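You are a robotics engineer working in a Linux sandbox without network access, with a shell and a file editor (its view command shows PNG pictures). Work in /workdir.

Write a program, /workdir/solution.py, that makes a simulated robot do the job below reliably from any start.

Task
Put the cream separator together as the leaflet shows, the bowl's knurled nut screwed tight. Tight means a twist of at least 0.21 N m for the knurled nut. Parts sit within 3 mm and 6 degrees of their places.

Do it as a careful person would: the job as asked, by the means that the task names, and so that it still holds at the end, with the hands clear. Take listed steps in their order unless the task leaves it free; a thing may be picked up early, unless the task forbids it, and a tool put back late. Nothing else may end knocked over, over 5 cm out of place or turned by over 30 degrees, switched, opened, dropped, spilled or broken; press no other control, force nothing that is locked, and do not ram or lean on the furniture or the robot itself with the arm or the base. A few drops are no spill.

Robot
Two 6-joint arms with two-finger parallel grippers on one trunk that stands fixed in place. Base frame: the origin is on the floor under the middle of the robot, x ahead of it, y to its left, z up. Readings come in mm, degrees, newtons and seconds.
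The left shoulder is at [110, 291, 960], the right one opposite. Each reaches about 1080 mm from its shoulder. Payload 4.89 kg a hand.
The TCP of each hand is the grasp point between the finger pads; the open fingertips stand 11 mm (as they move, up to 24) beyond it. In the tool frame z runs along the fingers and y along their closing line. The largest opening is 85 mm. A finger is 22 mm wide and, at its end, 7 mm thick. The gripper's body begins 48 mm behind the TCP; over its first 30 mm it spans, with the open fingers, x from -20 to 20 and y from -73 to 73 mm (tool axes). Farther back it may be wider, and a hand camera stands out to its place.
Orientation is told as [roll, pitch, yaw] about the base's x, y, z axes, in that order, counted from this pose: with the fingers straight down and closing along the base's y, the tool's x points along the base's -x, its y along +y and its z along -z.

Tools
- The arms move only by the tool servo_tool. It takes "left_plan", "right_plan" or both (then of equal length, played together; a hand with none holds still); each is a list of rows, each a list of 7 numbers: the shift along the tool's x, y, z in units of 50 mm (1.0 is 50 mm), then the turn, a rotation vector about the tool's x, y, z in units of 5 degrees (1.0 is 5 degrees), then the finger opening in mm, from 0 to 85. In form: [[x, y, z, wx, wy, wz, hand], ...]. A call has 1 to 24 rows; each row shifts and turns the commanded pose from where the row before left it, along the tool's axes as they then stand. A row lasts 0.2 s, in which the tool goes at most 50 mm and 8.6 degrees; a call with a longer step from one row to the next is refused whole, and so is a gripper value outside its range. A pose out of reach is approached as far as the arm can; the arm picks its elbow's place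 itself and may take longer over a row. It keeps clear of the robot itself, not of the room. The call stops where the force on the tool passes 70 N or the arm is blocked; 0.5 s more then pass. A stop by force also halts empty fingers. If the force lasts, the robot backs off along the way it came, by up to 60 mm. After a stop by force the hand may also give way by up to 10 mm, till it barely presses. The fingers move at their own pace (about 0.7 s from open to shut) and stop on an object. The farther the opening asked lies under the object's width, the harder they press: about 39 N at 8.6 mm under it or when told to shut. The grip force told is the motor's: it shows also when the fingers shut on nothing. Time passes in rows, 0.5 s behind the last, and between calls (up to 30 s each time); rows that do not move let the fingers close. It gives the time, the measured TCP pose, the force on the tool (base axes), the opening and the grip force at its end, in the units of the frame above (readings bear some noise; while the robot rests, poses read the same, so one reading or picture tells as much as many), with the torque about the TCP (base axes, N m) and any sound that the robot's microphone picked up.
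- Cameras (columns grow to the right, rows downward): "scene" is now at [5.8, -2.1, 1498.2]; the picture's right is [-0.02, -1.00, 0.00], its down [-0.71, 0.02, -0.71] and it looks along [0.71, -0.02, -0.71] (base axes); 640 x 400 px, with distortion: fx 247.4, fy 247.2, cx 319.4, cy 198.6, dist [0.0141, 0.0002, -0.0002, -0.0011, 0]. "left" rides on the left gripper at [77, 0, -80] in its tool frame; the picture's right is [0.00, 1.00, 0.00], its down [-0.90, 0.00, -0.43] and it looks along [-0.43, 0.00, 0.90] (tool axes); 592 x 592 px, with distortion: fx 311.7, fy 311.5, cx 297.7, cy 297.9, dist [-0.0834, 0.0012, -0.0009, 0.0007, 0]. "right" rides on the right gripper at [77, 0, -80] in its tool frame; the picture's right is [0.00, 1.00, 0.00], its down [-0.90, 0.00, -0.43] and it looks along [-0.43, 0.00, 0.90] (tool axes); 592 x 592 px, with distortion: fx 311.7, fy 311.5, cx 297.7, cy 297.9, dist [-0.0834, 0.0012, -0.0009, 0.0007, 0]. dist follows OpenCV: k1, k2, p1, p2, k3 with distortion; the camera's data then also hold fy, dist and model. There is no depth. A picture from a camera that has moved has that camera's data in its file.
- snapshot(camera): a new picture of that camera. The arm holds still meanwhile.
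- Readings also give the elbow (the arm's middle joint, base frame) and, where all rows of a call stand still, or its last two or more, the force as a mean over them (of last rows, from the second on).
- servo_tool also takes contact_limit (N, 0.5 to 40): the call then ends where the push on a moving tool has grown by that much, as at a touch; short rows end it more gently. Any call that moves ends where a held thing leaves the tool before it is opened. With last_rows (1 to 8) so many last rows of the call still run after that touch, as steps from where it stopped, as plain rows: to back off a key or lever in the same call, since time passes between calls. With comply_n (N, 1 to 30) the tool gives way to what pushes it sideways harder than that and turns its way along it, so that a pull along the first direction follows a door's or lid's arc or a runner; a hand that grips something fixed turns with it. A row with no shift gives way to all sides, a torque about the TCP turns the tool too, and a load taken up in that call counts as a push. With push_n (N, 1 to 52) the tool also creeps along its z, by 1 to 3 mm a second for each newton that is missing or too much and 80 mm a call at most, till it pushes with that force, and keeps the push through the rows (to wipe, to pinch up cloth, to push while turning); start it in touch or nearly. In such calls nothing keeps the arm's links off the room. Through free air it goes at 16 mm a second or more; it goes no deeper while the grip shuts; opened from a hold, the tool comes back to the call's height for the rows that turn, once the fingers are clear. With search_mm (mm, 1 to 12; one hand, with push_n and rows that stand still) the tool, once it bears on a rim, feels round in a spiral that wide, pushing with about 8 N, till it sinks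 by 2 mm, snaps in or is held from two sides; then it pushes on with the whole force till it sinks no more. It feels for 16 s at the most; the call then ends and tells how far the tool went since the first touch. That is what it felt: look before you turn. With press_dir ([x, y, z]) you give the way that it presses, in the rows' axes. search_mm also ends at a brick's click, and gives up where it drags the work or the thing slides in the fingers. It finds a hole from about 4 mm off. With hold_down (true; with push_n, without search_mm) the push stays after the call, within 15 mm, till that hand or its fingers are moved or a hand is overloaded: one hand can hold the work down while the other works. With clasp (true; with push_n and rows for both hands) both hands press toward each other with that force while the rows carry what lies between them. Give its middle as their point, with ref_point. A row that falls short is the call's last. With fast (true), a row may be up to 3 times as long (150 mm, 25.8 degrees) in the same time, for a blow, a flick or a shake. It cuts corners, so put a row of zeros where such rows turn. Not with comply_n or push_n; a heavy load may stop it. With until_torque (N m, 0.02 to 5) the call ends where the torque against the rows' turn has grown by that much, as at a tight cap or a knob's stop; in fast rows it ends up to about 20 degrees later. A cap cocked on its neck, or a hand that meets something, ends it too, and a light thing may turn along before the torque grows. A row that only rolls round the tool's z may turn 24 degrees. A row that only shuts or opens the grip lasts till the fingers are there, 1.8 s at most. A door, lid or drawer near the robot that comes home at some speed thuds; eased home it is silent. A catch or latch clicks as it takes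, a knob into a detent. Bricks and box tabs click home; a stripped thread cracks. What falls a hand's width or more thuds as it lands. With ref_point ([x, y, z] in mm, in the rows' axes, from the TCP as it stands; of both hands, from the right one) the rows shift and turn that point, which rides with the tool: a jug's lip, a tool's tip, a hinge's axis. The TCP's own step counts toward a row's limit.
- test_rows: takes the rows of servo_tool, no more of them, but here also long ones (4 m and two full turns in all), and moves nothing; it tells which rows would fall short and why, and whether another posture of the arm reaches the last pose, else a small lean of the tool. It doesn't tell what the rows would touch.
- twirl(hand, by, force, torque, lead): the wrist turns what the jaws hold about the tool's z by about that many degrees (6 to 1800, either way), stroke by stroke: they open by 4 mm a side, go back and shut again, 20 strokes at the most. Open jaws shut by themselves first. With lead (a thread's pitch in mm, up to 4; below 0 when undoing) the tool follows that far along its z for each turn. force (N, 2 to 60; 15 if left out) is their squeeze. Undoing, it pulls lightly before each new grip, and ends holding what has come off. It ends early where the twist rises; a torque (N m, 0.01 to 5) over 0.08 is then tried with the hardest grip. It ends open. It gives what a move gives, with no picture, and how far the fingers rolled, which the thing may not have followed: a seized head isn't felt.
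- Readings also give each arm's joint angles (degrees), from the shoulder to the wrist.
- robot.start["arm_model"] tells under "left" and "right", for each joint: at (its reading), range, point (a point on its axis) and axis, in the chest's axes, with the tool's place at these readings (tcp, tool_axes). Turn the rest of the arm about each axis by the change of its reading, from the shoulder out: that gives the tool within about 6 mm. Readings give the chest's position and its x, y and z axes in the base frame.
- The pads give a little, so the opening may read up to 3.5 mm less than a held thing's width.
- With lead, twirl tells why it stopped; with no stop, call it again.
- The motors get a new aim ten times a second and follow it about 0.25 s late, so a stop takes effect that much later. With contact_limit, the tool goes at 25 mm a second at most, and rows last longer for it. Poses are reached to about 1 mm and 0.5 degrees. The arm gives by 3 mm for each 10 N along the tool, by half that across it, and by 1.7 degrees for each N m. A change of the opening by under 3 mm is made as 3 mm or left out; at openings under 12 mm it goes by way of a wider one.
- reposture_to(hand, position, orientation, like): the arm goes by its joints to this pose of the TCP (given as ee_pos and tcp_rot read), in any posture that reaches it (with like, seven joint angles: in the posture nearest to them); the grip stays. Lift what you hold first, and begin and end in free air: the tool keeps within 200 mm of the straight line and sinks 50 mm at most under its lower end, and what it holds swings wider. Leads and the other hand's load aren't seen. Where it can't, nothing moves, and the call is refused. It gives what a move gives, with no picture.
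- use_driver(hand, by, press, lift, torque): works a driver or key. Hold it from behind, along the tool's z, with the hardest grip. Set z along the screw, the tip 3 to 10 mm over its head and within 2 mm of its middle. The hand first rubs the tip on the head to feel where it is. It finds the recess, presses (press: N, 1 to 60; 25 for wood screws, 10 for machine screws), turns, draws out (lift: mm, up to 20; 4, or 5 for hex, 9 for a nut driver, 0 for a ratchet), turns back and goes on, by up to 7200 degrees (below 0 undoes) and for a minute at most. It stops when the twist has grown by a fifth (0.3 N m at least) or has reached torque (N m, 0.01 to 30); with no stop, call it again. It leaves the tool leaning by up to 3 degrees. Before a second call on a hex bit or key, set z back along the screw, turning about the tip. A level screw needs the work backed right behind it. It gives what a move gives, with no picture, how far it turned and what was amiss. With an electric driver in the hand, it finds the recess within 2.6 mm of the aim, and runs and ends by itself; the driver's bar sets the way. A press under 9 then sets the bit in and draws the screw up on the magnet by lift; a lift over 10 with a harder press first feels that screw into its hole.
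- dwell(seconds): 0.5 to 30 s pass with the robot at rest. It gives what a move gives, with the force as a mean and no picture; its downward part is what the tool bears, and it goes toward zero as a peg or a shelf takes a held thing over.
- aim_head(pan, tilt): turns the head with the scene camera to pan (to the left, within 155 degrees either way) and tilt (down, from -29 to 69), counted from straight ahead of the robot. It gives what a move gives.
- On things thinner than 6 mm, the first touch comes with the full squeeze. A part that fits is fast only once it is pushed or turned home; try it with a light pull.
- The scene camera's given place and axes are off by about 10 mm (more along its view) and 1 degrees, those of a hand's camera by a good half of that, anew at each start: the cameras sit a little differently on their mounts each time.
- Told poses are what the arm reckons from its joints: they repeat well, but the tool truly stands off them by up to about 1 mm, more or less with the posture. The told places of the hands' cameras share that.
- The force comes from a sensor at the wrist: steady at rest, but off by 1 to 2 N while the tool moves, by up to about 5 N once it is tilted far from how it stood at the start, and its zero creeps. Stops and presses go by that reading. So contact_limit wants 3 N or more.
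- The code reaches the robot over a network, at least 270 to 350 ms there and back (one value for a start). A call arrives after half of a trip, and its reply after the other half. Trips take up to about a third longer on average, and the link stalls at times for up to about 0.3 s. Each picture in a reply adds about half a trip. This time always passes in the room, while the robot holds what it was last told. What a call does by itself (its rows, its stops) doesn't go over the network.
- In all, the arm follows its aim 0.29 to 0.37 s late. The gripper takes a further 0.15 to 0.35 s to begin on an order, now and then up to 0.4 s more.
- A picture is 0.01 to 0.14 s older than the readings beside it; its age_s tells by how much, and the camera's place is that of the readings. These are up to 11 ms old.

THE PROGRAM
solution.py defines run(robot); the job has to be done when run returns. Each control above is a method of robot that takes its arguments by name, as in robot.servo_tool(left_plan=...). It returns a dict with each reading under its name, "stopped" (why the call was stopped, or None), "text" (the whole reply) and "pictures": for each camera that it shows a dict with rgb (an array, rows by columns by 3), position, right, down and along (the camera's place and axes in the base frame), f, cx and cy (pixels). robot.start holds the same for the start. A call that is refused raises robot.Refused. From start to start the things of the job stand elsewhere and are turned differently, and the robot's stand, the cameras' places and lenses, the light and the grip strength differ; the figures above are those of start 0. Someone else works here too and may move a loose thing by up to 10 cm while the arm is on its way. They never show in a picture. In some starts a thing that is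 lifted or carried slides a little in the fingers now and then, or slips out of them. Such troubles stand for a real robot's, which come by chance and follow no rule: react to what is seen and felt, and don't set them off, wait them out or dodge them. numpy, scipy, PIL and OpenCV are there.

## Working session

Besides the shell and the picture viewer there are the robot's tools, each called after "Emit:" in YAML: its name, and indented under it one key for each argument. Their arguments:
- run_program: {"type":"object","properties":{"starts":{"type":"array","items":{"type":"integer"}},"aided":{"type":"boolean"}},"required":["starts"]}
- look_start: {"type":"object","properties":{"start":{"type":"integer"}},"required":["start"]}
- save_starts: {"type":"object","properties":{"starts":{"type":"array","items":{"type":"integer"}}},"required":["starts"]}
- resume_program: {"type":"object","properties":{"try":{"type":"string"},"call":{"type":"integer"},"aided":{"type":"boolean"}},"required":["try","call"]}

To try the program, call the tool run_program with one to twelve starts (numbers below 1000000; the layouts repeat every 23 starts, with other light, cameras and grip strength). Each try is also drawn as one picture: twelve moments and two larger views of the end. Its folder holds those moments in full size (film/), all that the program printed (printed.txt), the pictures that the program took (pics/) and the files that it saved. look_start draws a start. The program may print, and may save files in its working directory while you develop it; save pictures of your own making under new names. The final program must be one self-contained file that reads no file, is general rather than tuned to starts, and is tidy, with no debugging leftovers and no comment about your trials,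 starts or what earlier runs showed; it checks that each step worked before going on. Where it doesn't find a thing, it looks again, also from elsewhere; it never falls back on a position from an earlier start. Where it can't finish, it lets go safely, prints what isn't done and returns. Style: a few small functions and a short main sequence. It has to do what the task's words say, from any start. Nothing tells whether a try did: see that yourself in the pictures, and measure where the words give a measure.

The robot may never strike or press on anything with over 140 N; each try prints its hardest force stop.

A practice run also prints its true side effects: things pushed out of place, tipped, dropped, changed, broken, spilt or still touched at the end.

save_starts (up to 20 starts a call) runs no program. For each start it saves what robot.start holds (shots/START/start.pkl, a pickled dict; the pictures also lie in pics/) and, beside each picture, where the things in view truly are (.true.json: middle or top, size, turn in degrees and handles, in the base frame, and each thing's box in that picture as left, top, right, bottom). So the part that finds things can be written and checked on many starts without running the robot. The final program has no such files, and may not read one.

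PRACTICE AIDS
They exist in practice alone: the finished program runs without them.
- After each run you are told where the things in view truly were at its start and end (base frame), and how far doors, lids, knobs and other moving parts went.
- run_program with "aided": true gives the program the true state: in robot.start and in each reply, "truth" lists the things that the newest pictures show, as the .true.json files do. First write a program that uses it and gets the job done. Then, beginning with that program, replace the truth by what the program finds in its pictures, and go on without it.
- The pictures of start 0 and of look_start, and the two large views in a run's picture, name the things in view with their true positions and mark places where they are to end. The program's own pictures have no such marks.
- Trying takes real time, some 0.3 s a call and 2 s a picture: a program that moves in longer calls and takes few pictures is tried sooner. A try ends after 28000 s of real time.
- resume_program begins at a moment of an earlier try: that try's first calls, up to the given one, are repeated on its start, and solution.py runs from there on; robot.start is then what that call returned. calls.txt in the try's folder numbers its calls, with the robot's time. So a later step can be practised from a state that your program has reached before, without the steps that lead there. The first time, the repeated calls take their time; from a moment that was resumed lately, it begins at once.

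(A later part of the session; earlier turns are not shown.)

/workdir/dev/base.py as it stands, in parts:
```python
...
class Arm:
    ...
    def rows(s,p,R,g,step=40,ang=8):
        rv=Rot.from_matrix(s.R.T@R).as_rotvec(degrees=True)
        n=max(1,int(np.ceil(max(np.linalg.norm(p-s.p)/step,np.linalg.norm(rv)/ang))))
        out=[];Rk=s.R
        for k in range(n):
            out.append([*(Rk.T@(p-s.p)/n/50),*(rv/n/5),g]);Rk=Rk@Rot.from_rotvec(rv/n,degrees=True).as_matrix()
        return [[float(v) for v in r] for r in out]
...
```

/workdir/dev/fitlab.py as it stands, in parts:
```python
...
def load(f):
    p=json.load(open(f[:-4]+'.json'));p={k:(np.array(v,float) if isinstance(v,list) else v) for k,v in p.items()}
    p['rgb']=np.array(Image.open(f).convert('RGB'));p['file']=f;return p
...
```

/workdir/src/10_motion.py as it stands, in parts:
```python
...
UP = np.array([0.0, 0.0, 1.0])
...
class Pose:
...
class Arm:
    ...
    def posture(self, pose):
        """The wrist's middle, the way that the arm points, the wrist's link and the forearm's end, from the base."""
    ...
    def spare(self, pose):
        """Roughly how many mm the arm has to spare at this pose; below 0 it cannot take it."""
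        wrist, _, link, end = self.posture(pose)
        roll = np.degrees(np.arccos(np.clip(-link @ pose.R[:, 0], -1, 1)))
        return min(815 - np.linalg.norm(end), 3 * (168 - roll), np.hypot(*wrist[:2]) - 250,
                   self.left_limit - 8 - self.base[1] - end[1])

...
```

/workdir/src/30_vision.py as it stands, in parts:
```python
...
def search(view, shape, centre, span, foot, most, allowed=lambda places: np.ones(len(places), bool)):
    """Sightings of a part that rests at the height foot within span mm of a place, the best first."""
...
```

```bash
cd /workdir && cat dev/exp_rows.py dev/hook.py dev/exp_main.py dev/dry.py dev/off.py res.sh build.sh; python3 -c "
import pickle
d=pickle.load(open('runs/024_start11/rows.pkl','rb'))
print(len(d))
for s,p,r in d[:6]: print(s, len(p), r)
"
```

```text
def run(robot):
    arms = [Arm(robot, side) for side in ("left", "right")]
    rng = np.random.default_rng(int(abs(robot.start['left_ee_pos'][0] * 10))); out = []
    for a in arms[::-1]: park(a)
    for a in arms:
        a.left_limit = 2000
        a.roam(Pose(np.array([650, 300. * a.sign, 1050]), tool_axes(0)))
        for i in range(260):
            while True:
                p = np.array([rng.uniform(620, 1000), rng.uniform(-100, 520) * a.sign, rng.choice([rng.uniform(770, 850), rng.uniform(850, 1150)])])
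                goal = Pose(p, tool_axes(rng.uniform(-180, 180), rng.choice([-1, 1]) * rng.uniform(30, 80), rng.uniform(-10, 10)))
                if i == 0: goal = Pose(np.array([880.6, 454.2 * a.sign, 811]), tool_axes(-90.7 * a.sign, -69.6)); break
                if a.spare(goal) > -25: break
            path = [a.pose] + a.line(a.pose, goal, 45); path = path[::len(path) // 12 + 1][:-1] + [goal]
            steps = [x.inverse() @ y for x, y in zip(path, path[1:])]
            try: r = robot.test_rows(**{a.side + '_plan': [[*map(float, s.p / 50), *map(float, turn_vector(s.R) / 5), 70.0] for s in steps]})
            except robot.Refused as e: r = {'text': 'REFUSED ' + str(e)}
            out.append((a.side, [(q.p, q.R) for q in path], {k: v for k, v in r.items() if k != 'pictures'}))
        park(a)
    pickle.dump(out, open('rows.pkl', 'wb'))


import pickle, io, json, os, sys, time, traceback
np.set_printoptions(precision=2, suppress=True, linewidth=200)
_LOG = open('log.txt', 'a')
def log(*a): print(*a, file=_LOG, flush=True)
class Spy:
    def __init__(s, robot, n=0): s.r = robot; s.start = robot.start; s.Refused = robot.Refused; s.n = n; s.last = dict(robot.start); s.seen = {}
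    def __getattr__(s, name):
        def call(**kw):
            r = getattr(s.r, name)(**kw); s.n += 1
            side = kw.get('hand') or kw.get('camera') or ('left' if 'left_plan' in kw else 'right')
            if name == 'snapshot':
                p = r['pictures'][side]
                if side != 'scene':
                    pickle.dump((side, {k: v for k, v in p.items() if k != 'rgb'}, cv2.imencode('.png', p['rgb'])[1], {k: v for k, v in s.last.items() if k != 'pictures'}), open(f'v{s.n:04d}.pkl', 'wb'))
                log(f'  #{s.n} snap {side}')
            elif side + '_ee_pos' in r:
                s.last.update(r); o = {k: v for k, v in kw.items() if 'plan' not in k}
                extra = [l[:230] for l in r['text'].split('\n') if not l.startswith(('left', 'right', 'time', 'chest', 'head')) and not (r['stopped'] and r['stopped'][:30] in l)]
                log(f"  #{s.n} {name[:5]} {side[0]} t{r['time']} {r[side+'_ee_pos']} {r[side+'_tcp_rot']} F{r[side+'_force']} M{r[side+'_moment']} w{r[side+'_grip_width']} g{r[side+'_gripper_force']}", o or '', (r['stopped'] or '')[:110], extra or '')
            if r.get('truth') and name == 'snapshot':
                T = r['truth']; T = T['things'] if isinstance(T, dict) else T
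                for nm in {t['name'] for t in T}: s.seen[nm] = [t for t in T if t['name'] == nm]
                with open('truth.txt', 'a') as f: print(json.dumps([s.n, [(t['name'], t.get('centre'), t.get('tilt'), t.get('yaw')) for t in T]]), file=f)
            return r
        return call
class _P(pickle.Pickler):
    def persistent_id(s, o):
        if isinstance(o, Spy): return ('robot',)
        if isinstance(o, Shape): return ('shape', o.name)
        if isinstance(o, type) and globals().get(o.__name__) is o and o.__module__ == Pose.__module__: return ('class', o.__name__)
def save_state(robot, state, tag):
    with open(f'state_{robot.n:04d}.pkl', 'wb') as f: _P(f).dump(state)
    log(f'=== {tag} state at call {robot.n}')
def load_state(robot, path):
    class U(pickle.Unpickler):
        def persistent_load(s, i):
            if i[0] == 'robot': return robot
            if i[0] == 'class': return globals()[i[1]]
            return next(v for v in globals().values() if isinstance(v, Shape) and v.name == i[1])
    return U(open(path, 'rb')).load()
RESUME = None
SURVEY_ONLY = False
LAB = True
_run, _survey, _persist, _travel, _leaflet, _find = run, survey, persist, travel, leaflet, find
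_count = [0, 0]
_drop = {'due': None}
def survey(arms):
    robot = arms[0].robot
    if RESUME:
        robot.n = int(RESUME[-8:-4]); state = load_state(robot, RESUME); arms[:] = state[0]; bench = state[1]
        _count[1] = state[2]
        for arm in arms: arm.read(robot.start)
        return bench
    bench = _survey(arms)
    log([a.mount for a in arms], bench.facing)
    log([(t.shape.name, t.pose.p[:2].round(1).tolist()) for t in bench.loose])
    save_state(robot, (arms, bench, 0), 'survey')
    if SURVEY_ONLY: raise Trouble(f'survey {len(bench.loose)} {bench.facing:.1f}')
    return bench
def leaflet():
    steps = _leaflet()
    if LAB and _drop['mode'] == 'bowl':
        BOWL[8].height = 853.4
        steps = steps[:4] + steps[8:11]
    if LAB and _drop['mode'] == 'tower':
        steps = steps[12:]
    return steps
def travel(arm, bench, goal):
    if not (arm.hold and _drop['due']): return _travel(arm, bench, goal)
    share, _drop['due'], whole = _drop['due'], None, arm.follow
    def follow(way, **kw):
        far = np.cumsum([np.linalg.norm(b.p - a.p) for a, b in zip([arm.pose] + way, way)])
        k = max(int(np.searchsorted(far, share * far[-1])), 1); shut = arm.opening
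        if k > 2: whole(way[:k - 2])
        arm.opening = arm.hold.grip.width + 24
        whole(way[max(k - 2, 0):k + 1]); log('DROP', arm.hold.thing.shape.name, round(share, 2), arm.hold.carried.middle)
        arm.grip(shut)
        return False
    arm.follow = follow
    try: _travel(arm, bench, goal)
    finally: del arm.follow
def find(arms, bench, shape):
    n = arms[0].robot.n; t0 = time.process_time(); things = _find(arms, bench, shape)
    if arms[0].robot.n > n:
        log('FOUND', shape.name, [(t.middle.round(1).tolist(), round(t.tilt)) for t in things[:2]], 'cpu', round(time.process_time() - t0))
        log('TRUE', [(t['centre'], t['tilt'], t['yaw']) for t in arms[0].robot.seen.get(shape.name, [])])
        save_state(arms[0].robot, (arms, bench, _count[0] - 1), 'found')
    return things
def persist(step, arms, bench, *details):
    _count[0] += 1
    if _count[0] <= _count[1]: return
    n = arms[0].robot.n
    if LAB and step is install and not RESUME and _drop['mode'] != 'none' and _drop['rng'].random() < _drop['p']: _drop['due'] = _drop['rng'].uniform(0.1, 0.97)
    try: _persist(step, arms, bench, *details)
    except Trouble:
        if not LAB or step is not install or details[0].shape in (BASE, SKIM, CREAM, CHAMBER, TANK): raise
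        log('=== FAILED', details[0].shape.name); print('FAILED', details[0].shape.name); recover(arms, bench)
        if details[0].shape is DISC: COUNTS[DISC] -= max(bench.missing(DISC), 0)
    if arms[0].robot.n > n: save_state(arms[0].robot, (arms, bench, _count[0]), step.__name__ + ' ' + ' '.join(d.shape.name for d in details))
def run(robot):
    seed = int(abs(robot.start['left_ee_pos'][0] * 10) + abs(robot.start['right_ee_pos'][1] * 10))
    _drop.update(rng=np.random.default_rng(seed), mode=('bowl', 'tower')[seed % 2], p=0.8)
    if RESUME and LAB: _drop['mode'] = open(os.path.dirname(RESUME) + '/log.txt').readline().split()[1]
    log('MODE', _drop['mode'])
    try: _run(Spy(robot))
    except Exception as e: log(traceback.format_exc()); print('CRASH', repr(e))
from off import *
from t_loc import upgrade
def desc(plan):
    a=plan.arm;y0,l0=a.yaw_and_lean(plan.tool(plan.thing.pose));y1,l1=a.yaw_and_lean(plan.tool(plan.goal))
    return f"{plan.thing.shape.name.split()[-2 if plan.thing.shape in PIPES else -1]}:{a.side[0]} y{y0:.0f} l{-l0[1]:.0f} c{plan.cost:.0f}"
class Kin:
    """fake robot: plain kinematics, checks row limits"""
    Refused=RuntimeError
    def __init__(s,arms): s.arms={a.side:a for a in arms};s.rows=0;s.worst=99;s.top=0
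    def servo_tool(s,**kw):
        side='left' if 'left_plan' in kw else 'right';a=s.arms[side];p=a.pose;plan=kw[side+'_plan'];assert 1<=len(plan)<=24
        for r in plan:
            assert np.linalg.norm(r[:3])<=1.0001 and np.linalg.norm(r[3:6])*5<=8.6,r
            p=p@Pose(np.array(r[:3])*50,turn(np.array(r[3:6])*5));s.rows+=1;s.worst=min(s.worst,a.spare(p));s.top=max(s.top,p.p[2])
        e=Rotation.from_matrix(p.R@FINGERS_DOWN).as_euler('xyz',degrees=True)
        return {side+'_tcp_rot':e,side+'_ee_pos':p.p,side+'_force':[0,0,0],side+'_moment':[0,0,0],side+'_grip_width':plan[-1][6],'stopped':None}
def sim(arms,bench,plan,up):
    arm=plan.arm;park(arms[arm is arms[0]]);travel(arm,bench,arm.reachable(plan.tool(plan.thing.pose).shifted(50*UP)))
    arm.move(plan.tool(plan.thing.pose));arm.hold=plan;bench.loose.remove(plan.thing);arm.move(arm.pose.shifted(30*UP))
    travel(arm,bench,plan.tool(plan.goal).shifted(up*UP));arm.move(plan.tool(plan.goal));arm.hold=None;arm.move(arm.pose.shifted(up*UP))
def dry(arms,bench):
    out=[];K=Kin(arms)
    for a in arms: a.robot=K
    def shift(thing,seat):
        t=time.time();plan=plan_shift(arms,bench,thing,seat)
        out.append('SHIFT '+(desc(plan)+f' to {Thing(thing.shape,plan.goal).middle[:2].round()}' if plan else thing.shape.name+' IMPOSSIBLE')+f' {time.time()-t:.0f}s')
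        if plan: sim(arms,bench,plan,30);bench.loose.append(Thing(thing.shape,plan.goal))
    for seat in BOWL+TOWER:
        if seat is TOWER[0]:
            for s in TOWER[1:]:
                th=find(arms,bench,s.shape)[0]
                if not plan_seating(arms,bench.ahead_of(s),th,s): shift(th,s)
        for k in range(2):
            things=find(arms,bench,seat.shape);t=time.time()
            plan=plan_seating(arms,bench,things[0],seat)
            if time.time()-t>4: out.append(f'{seat.shape.name} {time.time()-t:.0f}s')
            if plan: break
            shift(things[0],seat)
        if plan and (plan.cost>15 or seat.shape is PEG): out.append(desc(plan))
        K.worst=99
        if plan: sim(arms,bench,plan,seat.entry-seat.height+10)
        else: bench.loose.remove(things[0])
        if K.worst<0: out.append(f'{seat.shape.name} spare {K.worst:.0f}')
        bench.stack.append(Thing(seat.shape,plan.goal if plan else bench.goals(seat)[0]))
    return out+[f'rows {K.rows} top {K.top:.0f}']
if __name__=='__main__':
  for d in sys.argv[1:]:
    f=sorted(glob.glob(f'/workdir/runs/{d}/state_*.pkl'))[0];arms,bench=pstate(f)[:2]
    if not hasattr(bench,'stands'): upgrade(bench)
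    print(d,len(bench.loose),' | '.join(dry(arms,bench)),flush=True)
import sys,glob,json,re,time,pickle,os
import numpy as np
from PIL import Image
np.set_printoptions(precision=2,suppress=True,linewidth=200)
for f in sorted(glob.glob('/workdir/src/*.py')): exec(compile(open(f).read(),f,'exec'))
class FakeRobot:
    start={s+k:v for s in('left','right') for k,v in{'_tcp_rot':[0,0,0],'_ee_pos':[500,0,1000],'_force':[0,0,0],'_moment':[0,0,0],'_grip_width':85}.items()}
NOM=Pose(CAMERA_IN_TOOL,np.array([[0,1,0],[-.9026,0,-.4305],[-.4305,0,.9026]]).T)
def loadpic(f):
    p=json.load(open(f[:-4]+'.json'));p['rgb']=np.array(Image.open(f).convert('RGB'));return p
def mkview(f,arm,width=85):
    p=loadpic(f);arm.pose=Pose(np.array(p['position']),np.array([p[k] for k in('right','down','along')]).T)@NOM.inverse();arm.width=width
    v=View(p,arm);v.file=f;v.rgb=p['rgb'];return v
def files(run,side): return sorted([f for f in glob.glob(f'/workdir/runs/{run}/pics/*_{side}.png') if '/000_' not in f],key=lambda f:int(f.split('/')[-1].split('_')[0]))
def truth(s):
    T={}
    for t in json.load(open(f'/workdir/shots/{s%23}/pics/000_scene.true.json'))['things']:
        c=np.array(t['centre']);a=t['yaw']
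        if 'spout' in t['name']: c=c-40*towards(a+(180 if 'skim' in t['name'] else 0))
        T.setdefault(t['name'],[]).append(c)
    return T
def overlay(v,items,sc=2,pad=14):
    im=cv2.resize(v.rgb,None,fx=sc,fy=sc,interpolation=cv2.INTER_CUBIC);im=(255*(im/255)**.7).astype(np.uint8);U=[]
    for sh,pose in items:
        P=sh.points[visible(v,sh,pose,sh.points)];uv=v.project(pose.apply(P));U.append(v.project(pose.apply(sh.points)))
        for u in uv: cv2.circle(im,tuple(int(x) for x in((u+.5)*sc-.5).round()),1,(0,255,255),-1)
    U=np.vstack(U);a=np.clip(U.min(0)-pad,0,560).astype(int)*sc;b=np.clip(U.max(0)+pad,30,592).astype(int)*sc
    return im[a[1]:b[1],a[0]:b[0]][::-1,::-1]
def sheet(ims,out='/workdir/pics/m.png',W=1600):
    x=y=h=0;S=np.zeros((5000,W,3),np.uint8);w=0
    for im in ims:
        im=im[:,:W]
        if x+im.shape[1]>W: x=0;y+=h;h=0
        S[y:y+im.shape[0],x:x+im.shape[1]]=im;x+=im.shape[1];h=max(h,im.shape[0]);w=max(w,x)
    Image.fromarray(S[:y+h,:w]).save(out)
def views007(st,side):
    offs=np.array([[float(x) for x in m.split()] for m in re.findall(r'\[([^\]]*)\]',open(f'/workdir/runs/007_start{st}/printed.txt').read().strip().split('\n')[2])])
    arm=Arm(FakeRobot,side);V=[mkview(f,arm) for f in files(f'007_start{st}',side)[:7]]
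    for v,o in zip(V,offs[:7] if side=='left' else offs[8:]): d=v.tool.R@(CAMERA_IN_TOOL-o);v.told=v.told.shifted(d);v.tool=v.tool.shifted(d)
    return arm,V
def pview(f,arm):
    side,meta,png,last=pickle.load(open(f,'rb'));meta=dict(meta);meta['rgb']=cv2.imdecode(png,1);arm.read(last)
    v=View(meta,arm);v.rgb=meta['rgb'];v.file=f;return v
def pstate(path):
    class U(pickle.Unpickler):
        def persistent_load(s,i):
            if i[0]=='robot': return FakeRobot
            if i[0]=='class': return globals()[i[1]]
            return next(v for v in globals().values() if isinstance(v,Shape) and v.name==i[1])
    return U(open(path,'rb')).load()
def pviews(run,arms,lo=0,hi=9999):
    out=[]
    for f in sorted(glob.glob(f'/workdir/runs/{run}/v*.pkl')):
        if lo<=int(f[-8:-4])<=hi:
            side=pickle.load(open(f,'rb'))[0];out.append(pview(f,arms[side=='right']))
    return out
def log(*a): print(*a)
#!/bin/bash
# res.sh RUNPREFIX CALL : build dev to resume from that state ; res.sh : fresh
cd /workdir
if [ -n "$1" ]; then p=$(ls -d /workdir/runs/$1*/state_$(printf %04d $2).pkl); sed -i "1s|.*|RESUME = '$p'|" dev/exp.py; else sed -i "1s|.*|RESUME = None|" dev/exp.py; fi
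head -1 dev/exp.py; ./build.sh dev
#!/bin/bash
cd /workdir
if [ "$1" = dev ]; then cat src/*.py dev/hook.py dev/exp.py > solution.py; else cat src/*.py | grep -v '#DBG$' > solution.py; fi
python3 -m py_compile solution.py
520
left 9 {'stopped': None, 'text': "left hand would fall short: row 8 (row 8: the arm would meet the robot's body; short by 7.0 mm and 2.0 degrees; no clear posture reaches the last pose from here; it does with the tool turned by [-15.0, 0.0, 0.0] degrees about the base axes)", 'left hand would fall short': "row 8 (row 8: the arm would meet the robot's body; short by 7.0 mm and 2.0 degrees; no clear posture reaches the last pose from here; it does with the tool turned by [-15.0, 0.0, 0.0] degrees about the base axes)"}
left 7 {'stopped': None, 'text': 'every row is in reach', 'every row is in reach': ''}
left 10 {'stopped': None, 'text': 'left hand would fall short: row 9 (row 9: joint 3 at its end (1 is at the shoulder); short by 9.0 mm and 2.0 degrees; no clear posture reaches the last pose from here; it does with the tool turned by [1.0, -14.0, 4.0] degrees about the base axes)', 'left hand would fall short': 'row 9 (row 9: joint 3 at its end (1 is at the shoulder); short by 9.0 mm and 2.0 degrees; no clear posture reaches the last pose from here; it does with the tool turned by [1.0, -14.0, 4.0] degrees about the base axes)'}
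left 9 {'stopped': None, 'text': 'every row is in reach', 'every row is in reach': ''}
left 10 {'stopped': None, 'text': 'every row is in reach', 'every row is in reach': ''}
left 7 {'stopped': None, 'text': 'every row is in reach', 'every row is in reach': ''}
```

```bash
cd /workdir/dev && cat > t_rows.py <<'EOF'
from off import *
import collections
D=[]
for r in ('024_start11','024_start4'): D+=pickle.load(open(f'/workdir/runs/{r}/rows.pkl','rb'))
arms={s:Arm(FakeRobot,s) for s in('left','right')}
for a in arms.values(): a.left_limit=2000
def feats(a,P):
    wrist,ahead,link,end=a.posture(P);f=P.R[:,2]
    lat=np.cross(UP,ahead)*a.sign
    roll=np.degrees(np.arccos(np.clip(-link@P.R[:,0],-1,1)))
    return dict(reach=np.linalg.norm(end),roll=roll,rad=np.hypot(*wrist[:2]),lat=np.degrees(np.arcsin(f@lat)),fwd=np.degrees(np.arctan2(f@ahead,-f[2])),z=P.p[2],spare=a.spare(P))
ok=[];bad=[]
for side,path,r in D:
    a=arms[side];P=[Pose(*q) for q in path];t=r['text']
    if t.startswith('every'): ok+= [feats(a,p) for p in P[1:]]
    else:
        m=re.search(r'\(row (\d+): ([^;]*); short by ([\d.]+) mm and ([\d.]+)',t)
        if not m: print(t[:200]);continue
        k=int(m.group(1));ok+=[feats(a,p) for p in P[1:k]];bad.append((m.group(2),float(m.group(3)),float(m.group(4)),feats(a,P[k]),feats(a,P[k-1]),side))
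print(len(ok),collections.Counter(b[0] for b in bad))
pickle.dump((ok,bad),open('/tmp/rowsf.pkl','wb'))
for why in set(b[0] for b in bad):
    B=[b for b in bad if b[0]==why and b[3]['spare']>0]
    print(why,len(B))
    for b in sorted(B,key=lambda b:b[3]['lat'])[:70]: print('  ',b[5][0],b[1],b[2],{k:round(v) for k,v in b[3].items()})
EOF
python3 t_rows.py
```

```text
8006 Counter({'joint 3 at its end (1 is at the shoulder)': 62, "the arm would meet the robot's body": 61, 'joint 6 at its end (1 is at the shoulder)': 18, 'the arm is stretched': 1})
the arm would meet the robot's body 60
   r 8.0 15.0 {'reach': 463, 'roll': 131, 'rad': 554, 'lat': 57, 'fwd': 38, 'z': 976, 'spare': 112}
   l 4.0 1.0 {'reach': 665, 'roll': 68, 'rad': 772, 'lat': 57, 'fwd': 13, 'z': 912, 'spare': 150}
   r 6.0 1.0 {'reach': 644, 'roll': 49, 'rad': 737, 'lat': 57, 'fwd': 26, 'z': 991, 'spare': 171}
   r 3.0 2.0 {'reach': 647, 'roll': 106, 'rad': 753, 'lat': 57, 'fwd': 15, 'z': 920, 'spare': 168}
   l 6.0 3.0 {'reach': 522, 'roll': 111, 'rad': 634, 'lat': 57, 'fwd': 13, 'z': 841, 'spare': 170}
   r 4.0 2.0 {'reach': 552, 'roll': 106, 'rad': 663, 'lat': 57, 'fwd': 12, 'z': 873, 'spare': 185}
   l 11.0 7.0 {'reach': 457, 'roll': 123, 'rad': 563, 'lat': 57, 'fwd': 20, 'z': 936, 'spare': 135}
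   l 20.0 8.0 {'reach': 674, 'roll': 116, 'rad': 772, 'lat': 58, 'fwd': 24, 'z': 811, 'spare': 141}
   r 4.0 2.0 {'reach': 563, 'roll': 63, 'rad': 656, 'lat': 58, 'fwd': 27, 'z': 995, 'spare': 252}
   l 10.0 2.0 {'reach': 746, 'roll': 47, 'rad': 834, 'lat': 58, 'fwd': 35, 'z': 822, 'spare': 69}
   r 11.0 2.0 {'reach': 743, 'roll': 61, 'rad': 834, 'lat': 58, 'fwd': 26, 'z': 772, 'spare': 72}
   l 41.0 22.0 {'reach': 728, 'roll': 143, 'rad': 790, 'lat': 58, 'fwd': 48, 'z': 1104, 'spare': 75}
   r 5.0 1.0 {'reach': 751, 'roll': 100, 'rad': 859, 'lat': 58, 'fwd': 11, 'z': 808, 'spare': 64}
   r 32.0 13.0 {'reach': 678, 'roll': 129, 'rad': 772, 'lat': 59, 'fwd': 33, 'z': 950, 'spare': 117}
   r 29.0 14.0 {'reach': 553, 'roll': 129, 'rad': 647, 'lat': 59, 'fwd': 31, 'z': 830, 'spare': 116}
   r 7.0 5.0 {'reach': 509, 'roll': 109, 'rad': 615, 'lat': 59, 'fwd': 17, 'z': 937, 'spare': 178}
   r 7.0 3.0 {'reach': 542, 'roll': 66, 'rad': 651, 'lat': 59, 'fwd': 18, 'z': 874, 'spare': 273}
   l 11.0 4.0 {'reach': 798, 'roll': 107, 'rad': 907, 'lat': 59, 'fwd': 7, 'z': 842, 'spare': 17}
   r 22.0 9.0 {'reach': 665, 'roll': 111, 'rad': 760, 'lat': 60, 'fwd': 29, 'z': 823, 'spare': 150}
   r 10.0 3.0 {'reach': 754, 'roll': 40, 'rad': 822, 'lat': 60, 'fwd': 54, 'z': 1031, 'spare': 61}
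   r 4.0 4.0 {'reach': 508, 'roll': 38, 'rad': 564, 'lat': 61, 'fwd': 40, 'z': 1123, 'spare': 307}
   r 21.0 9.0 {'reach': 633, 'roll': 113, 'rad': 740, 'lat': 61, 'fwd': 16, 'z': 827, 'spare': 166}
   r 26.0 6.0 {'reach': 770, 'roll': 59, 'rad': 866, 'lat': 62, 'fwd': 29, 'z': 849, 'spare': 45}
   l 27.0 9.0 {'reach': 719, 'roll': 109, 'rad': 817, 'lat': 62, 'fwd': 20, 'z': 789, 'spare': 96}
   l 5.0 4.0 {'reach': 671, 'roll': 99, 'rad': 723, 'lat': 63, 'fwd': -1, 'z': 1128, 'spare': 144}
   r 30.0 9.0 {'reach': 603, 'roll': 84, 'rad': 709, 'lat': 64, 'fwd': 6, 'z': 779, 'spare': 212}
   l 50.0 22.0 {'reach': 671, 'roll': 134, 'rad': 738, 'lat': 64, 'fwd': 48, 'z': 1091, 'spare': 103}
   l 16.0 5.0 {'reach': 691, 'roll': 98, 'rad': 800, 'lat': 65, 'fwd': 7, 'z': 841, 'spare': 124}
   l 40.0 7.0 {'reach': 698, 'roll': 64, 'rad': 790, 'lat': 65, 'fwd': 30, 'z': 1011, 'spare': 117}
   l 27.0 9.0 {'reach': 577, 'roll': 91, 'rad': 678, 'lat': 65, 'fwd': 5, 'z': 985, 'spare': 232}
   r 14.0 6.0 {'reach': 689, 'roll': 99, 'rad': 795, 'lat': 66, 'fwd': 8, 'z': 951, 'spare': 126}
   l 10.0 5.0 {'reach': 498, 'roll': 90, 'rad': 609, 'lat': 67, 'fwd': 4, 'z': 812, 'spare': 233}
   r 22.0 11.0 {'reach': 529, 'roll': 76, 'rad': 631, 'lat': 67, 'fwd': 5, 'z': 987, 'spare': 276}
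   l 63.0 14.0 {'reach': 813, 'roll': 88, 'rad': 922, 'lat': 67, 'fwd': -5, 'z': 829, 'spare': 2}
   r 22.0 7.0 {'reach': 791, 'roll': 100, 'rad': 900, 'lat': 68, 'fwd': 3, 'z': 839, 'spare': 24}
   r 63.0 23.0 {'reach': 666, 'roll': 132, 'rad': 723, 'lat': 68, 'fwd': 46, 'z': 788, 'spare': 109}
   l 28.0 9.0 {'reach': 462, 'roll': 104, 'rad': 561, 'lat': 69, 'fwd': 14, 'z': 788, 'spare': 192}
   l 7.0 2.0 {'reach': 732, 'roll': 80, 'rad': 840, 'lat': 69, 'fwd': -9, 'z': 811, 'spare': 83}
   r 7.0 2.0 {'reach': 732, 'roll': 80, 'rad': 840, 'lat': 69, 'fwd': -9, 'z': 811, 'spare': 83}
   l 7.0 2.0 {'reach': 732, 'roll': 80, 'rad': 840, 'lat': 69, 'fwd': -9, 'z': 811, 'spare': 83}
   r 7.0 2.0 {'reach': 732, 'roll': 80, 'rad': 840, 'lat': 69, 'fwd': -9, 'z': 811, 'spare': 83}
   r 49.0 14.0 {'reach': 790, 'roll': 82, 'rad': 896, 'lat': 69, 'fwd': 17, 'z': 911, 'spare': 25}
   l 22.0 8.0 {'reach': 757, 'roll': 97, 'rad': 866, 'lat': 70, 'fwd': -2, 'z': 837, 'spare': 58}
   r 57.0 13.0 {'reach': 662, 'roll': 77, 'rad': 770, 'lat': 70, 'fwd': 12, 'z': 843, 'spare': 153}
   l 37.0 14.0 {'reach': 680, 'roll': 80, 'rad': 789, 'lat': 70, 'fwd': 12, 'z': 914, 'spare': 135}
   r 3.0 6.0 {'reach': 579, 'roll': 93, 'rad': 668, 'lat': 70, 'fwd': -2, 'z': 1044, 'spare': 226}
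   l 38.0 27.0 {'reach': 572, 'roll': 147, 'rad': 629, 'lat': 70, 'fwd': 57, 'z': 1116, 'spare': 62}
   l 26.0 12.0 {'reach': 713, 'roll': 106, 'rad': 809, 'lat': 70, 'fwd': 13, 'z': 1037, 'spare': 102}
   l 9.0 6.0 {'reach': 500, 'roll': 87, 'rad': 615, 'lat': 70, 'fwd': -3, 'z': 865, 'spare': 243}
   l 7.0 2.0 {'reach': 678, 'roll': 77, 'rad': 787, 'lat': 71, 'fwd': -4, 'z': 820, 'spare': 137}
   r 51.0 17.0 {'reach': 793, 'roll': 123, 'rad': 886, 'lat': 71, 'fwd': 25, 'z': 818, 'spare': 22}
   l 32.0 15.0 {'reach': 629, 'roll': 117, 'rad': 721, 'lat': 72, 'fwd': 27, 'z': 830, 'spare': 154}
   l 56.0 14.0 {'reach': 671, 'roll': 48, 'rad': 748, 'lat': 73, 'fwd': 31, 'z': 783, 'spare': 144}
   r 25.0 11.0 {'reach': 718, 'roll': 103, 'rad': 824, 'lat': 75, 'fwd': 11, 'z': 856, 'spare': 97}
   r 12.0 6.0 {'reach': 743, 'roll': 85, 'rad': 851, 'lat': 76, 'fwd': -5, 'z': 952, 'spare': 72}
   l 75.0 17.0 {'reach': 628, 'roll': 75, 'rad': 730, 'lat': 76, 'fwd': 14, 'z': 836, 'spare': 187}
   l 15.0 11.0 {'reach': 654, 'roll': 105, 'rad': 725, 'lat': 76, 'fwd': 10, 'z': 1145, 'spare': 161}
   l 22.0 11.0 {'reach': 644, 'roll': 110, 'rad': 740, 'lat': 76, 'fwd': 24, 'z': 1045, 'spare': 171}
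   l 25.0 15.0 {'reach': 532, 'roll': 112, 'rad': 624, 'lat': 78, 'fwd': 23, 'z': 828, 'spare': 168}
   r 31.0 14.0 {'reach': 484, 'roll': 112, 'rad': 571, 'lat': 78, 'fwd': 17, 'z': 788, 'spare': 169}
the arm is stretched 0
joint 6 at its end (1 is at the shoulder) 0
joint 3 at its end (1 is at the shoulder) 0
```

```bash
cd /workdir/dev && python3 - <<'EOF'
import pickle,numpy as np
ok,bad=pickle.load(open('/tmp/rowsf.pkl','rb'))
L=np.array([[o[k] for k in('lat','fwd','roll','reach','spare')] for o in ok])
print(np.histogram(L[:,0],bins=range(-90,91,5)))
print('fwd',L[:,1].min(),L[:,1].max())
print(np.round(L[L[:,0]>54][np.argsort(L[L[:,0]>54][:,0])][::2]))
for why in ('joint 3','joint 6','the arm is'):
    print(why,sorted(round(b[3]['spare']) for b in bad if b[0].startswith(why))[::-1][:20])
print(np.sort(L[:,4])[:40].round())
EOF
```

```text
(array([   0,    0,    7,   11,   26,   46,   59,  116,  151,  182,  234,
        285,  309,  358,  347,  384,  504, 1049, 1110,  516,  397,  371,
        349,  311,  261,  184,  145,  134,   87,   40,   20,   11,    2,
          0,    0,    0]), array([-90, -85, -80, -75, -70, -65, -60, -55, -50, -45, -40, -35, -30,
       -25, -20, -15, -10,  -5,   0,   5,  10,  15,  20,  25,  30,  35,
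        40,  45,  50,  55,  60,  65,  70,  75,  80,  85,  90]))
fwd -79.19465490916717 78.94534882175664
[[ 54.  13.  84. 497. 253.]
 [ 54. -25. 112. 563. 169.]
 [ 54. -12.  93. 797.  18.]
 [ 55. -13.  75. 556. 259.]
 [ 55. -32. 128. 722.  93.]
 [ 55.  38.  55. 633. 182.]
 [ 55. -26.  59. 756.  59.]
 [ 55. -26.  59. 756.  59.]
 [ 55.   3.  78. 585. 230.]
 [ 55.  51.  24. 594. 221.]
 [ 55. -10. 112. 628. 169.]
 [ 55. -17.  80. 718.  97.]
 [ 55. -38.  46. 759.  56.]
 [ 55.  30.  54. 542. 273.]
 [ 56.  69.  21. 493. 287.]
 [ 56.  56.  37. 525. 290.]
 [ 56. -50.  38. 765.  50.]
 [ 56. -32.  53. 799.  16.]
 [ 56. -22.  67. 770.  45.]
 [ 56. -43.  43. 817.  -2.]
 [ 57. -36. 128. 707. 108.]
 [ 57.  20.  78. 684. 131.]
 [ 57. -29. 133. 682. 106.]
 [ 57.  -6. 101. 717.  98.]
 [ 58.  -8.  73. 724.  91.]
 [ 58. -15.  69. 539. 276.]
 [ 58. -50.  30. 764.  51.]
 [ 58. -25.  57. 724.  91.]
 [ 59.   8. 100. 757.  58.]
 [ 59.  -0.  95. 574. 219.]
 [ 60.  -2.  97. 807.   8.]
 [ 60. -21.  75. 737.  78.]
 [ 61.  -1. 100. 529. 203.]
 [ 61. -11.  99. 790.  25.]
 [ 62. -16.  71. 658. 157.]
 [ 62.  60.  20. 759.  56.]
 [ 63. -13.  74. 651. 164.]
 [ 64.  -1.  95. 779.  36.]
 [ 64. -25. 124. 651. 131.]
 [ 65. -30.  66. 684. 131.]
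 [ 65. -25.  67. 527. 288.]
 [ 65. -54.  37. 757.  58.]
 [ 66.  -8.  84. 738.  77.]
 [ 67. -21.  66. 566. 249.]
 [ 69. -55.  43. 694. 121.]
 [ 70.  -8.  72. 755.  60.]
 [ 71. -10.  75. 677. 138.]]
joint 3 [-7, -7, -8, -8, -8, -8, -9, -9, -9, -9, -9, -10, -10, -10, -11, -11, -11, -11, -11, -12]
joint 6 [-5, -8, -10, -10, -10, -11, -12, -14, -14, -15, -16, -16, -17, -19, -19, -22, -24, -35]
the arm is [-25]
[-28. -26. -25. -24. -23. -23. -23. -23. -23. -22. -21. -20. -20. -20.
 -19. -19. -19. -18. -18. -17. -16. -16. -16. -15. -15. -15. -15. -14.
 -12. -12. -12. -10. -10. -10. -10.  -9.  -9.  -9.  -8.  -8.]
```

```bash
cd /workdir && cat dev/drops.py dev/lg.sh dev/exp_flat.py dev/t_loc.py; python3 dev/drops.py 022 | cut -c1-210 | head -190
```

```text
import sys,glob,re,json,numpy as np
for d in sorted(glob.glob(f'/workdir/runs/{sys.argv[1]}*')):
    L=open(d+'/log.txt').read().split('\n')
    try: T=[json.loads(l) for l in open(d+'/truth.txt')]
    except: T=[]
    n=0
    for i,l in enumerate(L):
        m=re.match(r'  #(\d+)',l)
        if m: n=int(m[1])
        if l.startswith('DROP') or 'held thing left' in l:
            name=re.match(r'DROP ([a-z ]+) ',l)[1] if l.startswith('DROP') else re.match(r'plan ([a-z ]+) (left|right)',[x for x in L[:i] if x.startswith('plan')][-1])[1]
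            where=l[l.index('['):l.index(']')+1]
            before=[t[1] for k,ts in T if k<n for t in ts if t[0]==name and t[2] is not None and t[2]<3]
            after=[t for k,ts in T if n<k<n+45 for t in ts if t[0]==name and (t[2] is None or t[2]>3 or all(np.linalg.norm(np.subtract(t[1],b))>5 for b in before))]
            j=next((j for j in range(i,len(L)) if L[j].startswith(('=== install','=== FAILED'))),None)
            mis=sum(x.startswith('MISHAP') for x in L[i:j]);plans=sum(x.startswith('plan') for x in L[i:j])
            print(d[-7:].split('t')[-1],n,'' if l.startswith('DROP') else 'REAL',name,re.sub(r'\.\d+','',where),'->',after[0][1:3] if after else None,'|',L[j][4:11] if j else 'END',mis,plans)
#!/bin/bash
# lg.sh RUN FROMCALL TOCALL [width]
f=/workdir/runs/$1/log.txt
awk -v a=$2 -v b=$3 '/^  #[0-9]/{n=substr($1,2)+0} n>=a&&n<=b' $f | grep -v "stock\| snap " | sed -E 's/ servo//; s/ t[0-9.]+//; s/ M\[[^]]*\]//; s/np.float64//g; s/stopped in row ([0-9]+) \([a-z ]*\): /STOP\1 /; s/the force on the tool changed by as much.*/touch/; s/; the commanded.*//; s/.contact_limit./cl/; s/(\.[0-9][0-9])[0-9]+/\1/g; s/, /,/g' | cut -c1-${4:-170}
def flat_try(arms, bench, thing, pre, ask, press, lean=0):
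    shape = thing.shape; arm = arms[0] if thing.pose.p[1] > 0 else arms[1]
    grip = replace(GRIPS[shape], floor=0, roll=0); park(arms[arm is arms[0]])
    def tool(): return thing.pose @ grip.tool(arm.bearing(thing.pose.p) - heading(thing.pose.R[:, 0]), lean, 1 if grip.offset else 0).shifted((11 * np.cos(np.radians(lean)) * np.sign(lean)) * towards(arm.bearing(thing.pose.p) - heading(thing.pose.R[:, 0])) * -1 * 0)
    arm.opening = 85.0
    travel(arm, bench, tool().shifted(45 * UP))
    if not spot(arm, bench, thing) and thing not in bench.loose: return
    arm.grip(pre)
    arm.move(tool().shifted(4 * UP), step=6.0, contact_limit=5); arm.settle(tool().shifted(4 * UP))
    f0 = arm.force[2]
    arm.move(arm.pose.shifted(-9 * UP), step=1.0, contact_limit=3)
    z0 = arm.pose.p[2]; arm.send([[0] * 6] * 3); f1 = arm.force[2]
    if press: arm.send([[0] * 6] * 4, push_n=press)
    f2 = arm.force[2]
    arm.grip(ask); w, g, f3, z3 = arm.width, arm.reply[arm.side + '_gripper_force'], arm.force[2], arm.pose.p[2]
    start = arm.pose
    ok = arm.move(start.shifted(60 * UP), step=6.0); h = arm.pose.p[2] - z0
    ok2 = ok and arm.move(arm.pose.shifted([0, -100 * arm.sign, 90]), arm.pose)
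    v = arm.look(); T = [t['centre'] + [t['tilt']] for t in arm.robot.seen.get(shape.name, []) if apart(np.array(t['centre']), thing.pose.p) < 40]
    log('TRY', shape.name[-4:], 'pre', pre, 'ask', ask, 'press', press, f'| z0 {z0:.1f} z3 {z3:.1f} F {f1-f0:.1f} {f2-f0:.1f} {f3-f0:.1f} w {w} g {g} -> h {h:.0f}', ok, ok2, arm.width, T)
    if ok2: arm.move(start.shifted(8 * UP), step=10.0); arm.move(start.shifted(2 * UP), step=1.5, contact_limit=3)
    arm.grip(grip.width + grip.play); arm.move(arm.pose.shifted(40 * UP))
def run(robot):
    robot = Spy(robot)
    try:
        arms = [Arm(robot, side) for side in ("left", "right")]
        bench = survey(arms); save_state(robot, (arms, bench, 0), 'survey')
        for shape, tries in ((DISC, [(61, 55.5, 0), (61, 55, 8), (61, 54, 8), (61, 55.5, 20), (61, 54, 20), (61, 44, 20), (61, 56, 12), (61, 50, 8), (61, 55, 35), (61, 44, 35)]), (SEAL, [(16, 0, 0), (16, 0, 8), (16, 4, 5), (16, 0, 15)])):
            thing = find(arms, bench, shape)[0]
            plan = plan_shift(arms, bench, thing, BOWL[2 if shape is DISC else 1]); pick(arms, bench, plan); lay_down(bench, plan); thing = bench.loose[-1]
            save_state(robot, (arms, bench, 0), 'laid')
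            for t in tries:
                if thing not in bench.loose: thing = min(find(arms, bench, shape), key=lambda t: t.pose.p[2])
                try: flat_try(arms, bench, thing, *t)
                except Trouble as e: log('MISHAP', e); recover(arms, bench)
    except Exception as e: log(traceback.format_exc()); print('CRASH', repr(e))
from off import *
def upgrade(bench):
    bench.stands=[Thing(STAND,t.pose.at_height(TABLE)) for t in bench.loose if t.shape.rest>TABLE];bench.last_seen={};bench.tried=[];bench.searches=0
def ov(v,shape,pose,sc=3):
    im=cv2.resize(v.rgb,None,fx=sc,fy=sc,interpolation=cv2.INTER_CUBIC);im=(255*(im/255)**.7).astype(np.uint8)
    P,_=shape.outline(pose.inverse().apply(v.eye.p));U=v.project(pose.apply(P));P=P[visible(v,shape,pose,P)]
    for u in v.project(pose.apply(P)): cv2.circle(im,tuple(int(x) for x in((u+.5)*sc-.5).round()),1,(0,255,255),-1)
    a=np.clip(U.min(0)-14,0,560).astype(int)*sc;b=np.clip(U.max(0)+14,30,592).astype(int)*sc
    return im[a[1]:b[1],a[0]:b[0]][::-1,::-1]
if __name__=='__main__':
  ims=[]
  for run,si,lo,hi,shape,near in(('021_start19',0,51,62,BASE,(711,222)),('021_start6',-1,176,187,DISC,(743,12))):
    S=sorted(glob.glob(f'../runs/{run}/state_*'));arms,b0,_=pstate(S[0]);upgrade(b0);arms,bench,_=pstate(S[si]);upgrade(bench);bench.stands=b0.stands
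    bench.loose=[t for t in bench.loose if t.shape is not shape]
    V=pviews(run,arms,lo,hi);t=time.time();places=bench.strays(V,shape,np.array(near));print(places[:3],time.time()-t)
    V=[v for v in V if v.shows(places[0])];t=time.time()
    s=locate(V,ALL_ROUND[shape],places[0],bench.things);th=Thing(shape,s.pose);print(len(V),th.middle,th.tilt,s.match,s.colour,s.share,time.time()-t)
    ims+=[ov(v,ALL_ROUND[shape],s.pose,4) for v in V]
  sheet(ims)
0 63  rubber seal [750  -0 947] -> [[767.0, 128.0, 754.0], 177] | FAILED  10 6
0 266  cone disc [702  91 950] -> [[658.0, 489.0, 749.0], 180] | FAILED  2 9
0 450  necked top disc [782  75 952] -> None | FAILED  10 0
0 553  bowl hood [788 158 915] -> [[800.0, 517.0, 768.0], 0] | install 1 2
0 618  knurled nut [840 120 881] -> None | install 1 2
10 61  skim milk spout [ 692 -158   848] -> [[737.0, -186.0, 777.0], 0] | install 1 1
10 116  cream spout [ 886 -201  936] -> [[879.0, -247.0, 765.0], 0] | install 1 1
10 170  float chamber [ 796 -157  966] -> [[797.0, -255.0, 763.0], 0] | install 1 1
10 205  float [936 -49 959] -> [[935.0, -79.0, 756.0], 0] | install 1 1
10 245  milk tank [ 883   -92 1035] -> [[926.0, -190.0, 791.0], 0] | install 1 1
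10 281  tap peg [810 235 920] -> [[867.0, 128.0, 747.0], 89] | FAILED  10 0
11 45  bowl base [745 -32  916] -> [[734.0, 90.0, 781.0], 0] | install 1 1
11 83  rubber seal [811 170 848] -> [[835.0, 251.0, 799.0], 8] | install 1 1
11 119  cone disc [749 -34 950] -> [[666.0, 170.0, 773.0], 31] | install 1 4
11 214  cone disc [743 -33 949] -> [[685.0, 219.0, 759.0], 0] | install 8 8
11 241 REAL cone disc [689, 197, 839] -> None | install 7 7
11 258 REAL cone disc [685, 217, 787] -> None | install 6 6
11 274 REAL cone disc [685, 216, 790] -> None | install 5 5
11 290 REAL cone disc [686, 218, 792] -> None | install 4 4
11 307 REAL cone disc [685, 217, 792] -> None | install 3 3
11 324 REAL cone disc [686, 217, 794] -> [[749.0, -52.0, 937.0], 4] | install 2 2
11 343 REAL cone disc [685, 217, 793] -> [[749.0, -52.0, 937.0], 4] | install 1 1
11 382  necked top disc [767  -2 952] -> [[843.0, 91.0, 756.0], 180] | FAILED  9 1
11 495  knurled nut [865 -53 881] -> None | FAILED  10 1
13 46  skim milk spout [ 681  -125  847] -> [[646.0, -189.0, 777.0], 0] | install 1 2
13 101  cream spout [830  -29  936] -> [[891.0, -127.0, 765.0], 0] | install 1 1
13 143 REAL float chamber [664, -412, 896] -> [[747.0, 49.0, 958.0], 0] | install 1 1
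13 144  float chamber [726 -74 966] -> [[747.0, 49.0, 958.0], 0] | install 1 1
13 184  float [882  45 959] -> [[902.0, 50.0, 756.0], 0] | install 1 1
13 229  milk tank [ 845 -255  915] -> [[869.0, -356.0, 791.0], 0] | install 1 1
13 353 REAL tap peg [931, 173, 799] -> [[905.0, 164.0, 747.0], 89] | FAILED  5 6
14 45  skim milk spout [ 646 -139  911] -> [[637.0, -223.0, 777.0], 0] | install 1 1
14 95  cream spout [ 942 -105  936] -> [[990.0, -181.0, 765.0], 0] | install 1 1
14 158  float [ 832  -204  895] -> [[868.0, -282.0, 756.0], 0] | install 1 1
14 226  tap peg [ 751    9 1135] -> [[730.0, 9.0, 990.0], 98] | FAILED  6 0
15 44  bowl base [790 293 866] -> [[874.0, 318.0, 761.0], 109] | END 8 2
17 44  bowl base [788 107 916] -> [[771.0, 171.0, 781.0], 0] | install 1 1
17 79  rubber seal [847 310 835] -> [[855.0, 358.0, 797.0], 4] | install 1 1
17 115  cone disc [784 224 856 ] -> [[780.0, 262.0, 772.0], 33] | install 1 2
17 175  cone disc [786 203  889] -> [[779.0, 270.0, 773.0], 32] | FAILED  9 9
17 218 REAL cone disc [879, -159, 784] -> None | FAILED  8 7
17 234 REAL cone disc [879, -158, 788] -> None | FAILED  7 6
17 251 REAL cone disc [876, -162, 784] -> None | FAILED  6 5
17 269 REAL cone disc [876, -163, 783] -> None | FAILED  5 4
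17 286 REAL cone disc [876, -163, 779] -> None | FAILED  4 3
17 303 REAL cone disc [877, -160, 783] -> None | FAILED  3 2
17 319 REAL cone disc [877, -160, 782] -> None | FAILED  2 1
17 351  necked top disc [813  99 952] -> [[831.0, 174.0, 756.0], 0] | install 1 1
17 388  bowl hood [800  336 881] -> [[797.0, 394.0, 785.0], 13] | install 1 2
17 458  knurled nut [841  -9 942] -> None | install 1 1
20 44  bowl base [742 168 915] -> [[753.0, 329.0, 770.0], 110] | install 1 2
20 212  bowl hood [755  17 964] -> [[857.0, 126.0, 793.0], 58] | install 1 2
20 275  knurled nut [651 -39 895] -> None | install 1 1
21 75  skim milk spout [795 -15 963 ] -> [[330.0, -568.0, 37.0], 180] | END 10 0
22 84  skim milk spout [657 -87 911 ] -> [[638.0, -196.0, 777.0], 0] | install 1 1
22 129  cream spout [ 818 -219  935] -> [[844.0, -235.0, 765.0], 0] | install 1 1
22 192  float [ 934 -104  897 ] -> [[985.0, -128.0, 756.0], 0] | install 1 1
22 230  milk tank [ 892 -416  869] -> [[916.0, -428.0, 803.0], 44] | install 1 2
22 345  tap peg [ 740  -37 1132] -> [[862.0, -253.0, 747.0], 89] | install 1 1
4 44  bowl base [721 150 871] -> [[703.0, 237.0, 791.0], 0] | install 1 1
4 86  rubber seal [779  54 937] -> [[801.0, 149.0, 773.0], 13] | FAILED  9 9
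4 285 REAL rubber seal [910, 423, 781] -> None | FAILED  1 0
4 433  bowl hood [772  -4 964] -> [[798.0, 97.0, 778.0], 0] | install 1 1
4 486  knurled nut [787 -30 941] -> None | FAILED  9 0
9 43 REAL skim milk spout [615, -228, 844] -> [[663.0, -235.0, 807.0], 0] | install 1 1
9 125  float chamber [ 725 -159  965] -> [[692.0, -221.0, 763.0], 0] | install 1 1
9 196  tap peg [823 198 949] -> [[850.0, 286.0, 761.0], 104] | FAILED  10 0
```

```bash
cd /workdir && cp -r src src_022 && cat dev/ed.py dev/show.py && ls runs | tr '\n' ' ' && cat dev/lint.py
```

```text
def edit(p,*pairs):
    s=open(p).read()
    for a,b in pairs:
        assert s.count(a)==1,(p,a,s.count(a))
        s=s.replace(a,b)
    open(p,'w').write(s)
def between(p,a,b):
    s=open(p).read();i=s.index(a);return s[i:s.index(b,i)] if b else s[i:]
import sys,pickle,cv2,numpy as np,glob
from PIL import Image
# show.py run n1 n2 [run2 n ...] [crop=x0,y0,x1,y1] [sc=]
crop=(0,0,592,592);sc=1;ims=[]
for a in sys.argv[1:]:
    if 'start' in a: run='/workdir/runs/'+a;continue
    if a.startswith('crop='): crop=tuple(map(int,a[5:].split(',')));continue
    if a.startswith('sc='): sc=float(a[3:]);continue
    im=cv2.imdecode(pickle.load(open(f'{run}/v{int(a):04d}.pkl','rb'))[2],1)[::-1,::-1]
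    im=im[crop[1]:crop[3],crop[0]:crop[2]];im=cv2.resize(im,None,fx=sc,fy=sc,interpolation=cv2.INTER_CUBIC if sc>1 else cv2.INTER_AREA)
    im=np.ascontiguousarray((255*(im/255)**.7).astype(np.uint8));cv2.putText(im,run.split('start')[1]+':'+a,(4,14),0,.5,(255,255,0),1);ims.append(im)
x=y=h=w=0;S=np.zeros((4000,1500,3),np.uint8)
for im in ims:
    if x+im.shape[1]>1500: x=0;y+=h;h=0
    S[y:y+im.shape[0],x:x+im.shape[1]]=im;x+=im.shape[1];h=max(h,im.shape[0]);w=max(w,x)
Image.fromarray(S[:y+h,:w]).save('/workdir/pics/m.png')
003_start0 004_start0 005_start1 006_start0 007_start1 007_start16 007_start17 007_start6 007_start7 008_start0 009_start0 010_start0 011_start0 012_start0 013_start0 014_start0 015_start0 016_start0 017_start0 018_start0 019_start0 020_start10 020_start12 020_start15 020_start18 020_start19 020_start3 020_start4 020_start8 021_start1 021_start10 021_start12 021_start15 021_start18 021_start19 021_start2 021_start3 021_start5 021_start6 021_start7 021_start8 022_start0 022_start10 022_start11 022_start13 022_start14 022_start15 022_start17 022_start20 022_start21 022_start22 022_start4 022_start9 023_start11 023_start17 023_start4 024_start11 024_start4 import ast,sys,builtins,symtable,glob,re
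src=''.join(l for f in sorted(glob.glob('/workdir/src/*.py')) for l in open(f) if not l.rstrip().endswith('#DBG'))
top=symtable.symtable(src,'s','exec');G={s.get_name() for s in top.get_symbols() if s.is_assigned() or s.is_imported() or s.is_namespace()}
used=set()
def walk(t):
    for s in t.get_symbols():
        if s.is_referenced() and (s.is_global() or t is top):
            used.add(s.get_name())
            if s.get_name() not in G and not hasattr(builtins,s.get_name()): print('undefined',s.get_name(),'in',t.get_name())
    for c in t.get_children(): walk(c)
def alld(t): return [x for c in t.get_children() for x in [c]+alld(c)]
walk(top);print('unused globals',G-used)
tree=ast.parse(src);defs={n.name for c in ast.walk(tree) if isinstance(c,ast.ClassDef) for n in c.body if isinstance(n,ast.FunctionDef)}
attrs={n.attr for n in ast.walk(tree) if isinstance(n,ast.Attribute) and isinstance(n.ctx,ast.Load)}
st={n.attr for n in ast.walk(tree) if isinstance(n,ast.Attribute) and isinstance(n.ctx,ast.Store)}
print('unused methods',{d for d in defs-attrs if not d.startswith('__')},'unused attrs',st-attrs)
print('long',[i+1 for i,l in enumerate(src.split('\n')) if len(l)>120],'lines',src.count('\n'))
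print('big',[(n.name,n.end_lineno-n.lineno) for n in ast.walk(tree) if isinstance(n,ast.FunctionDef) and n.end_lineno-n.lineno>22])
```

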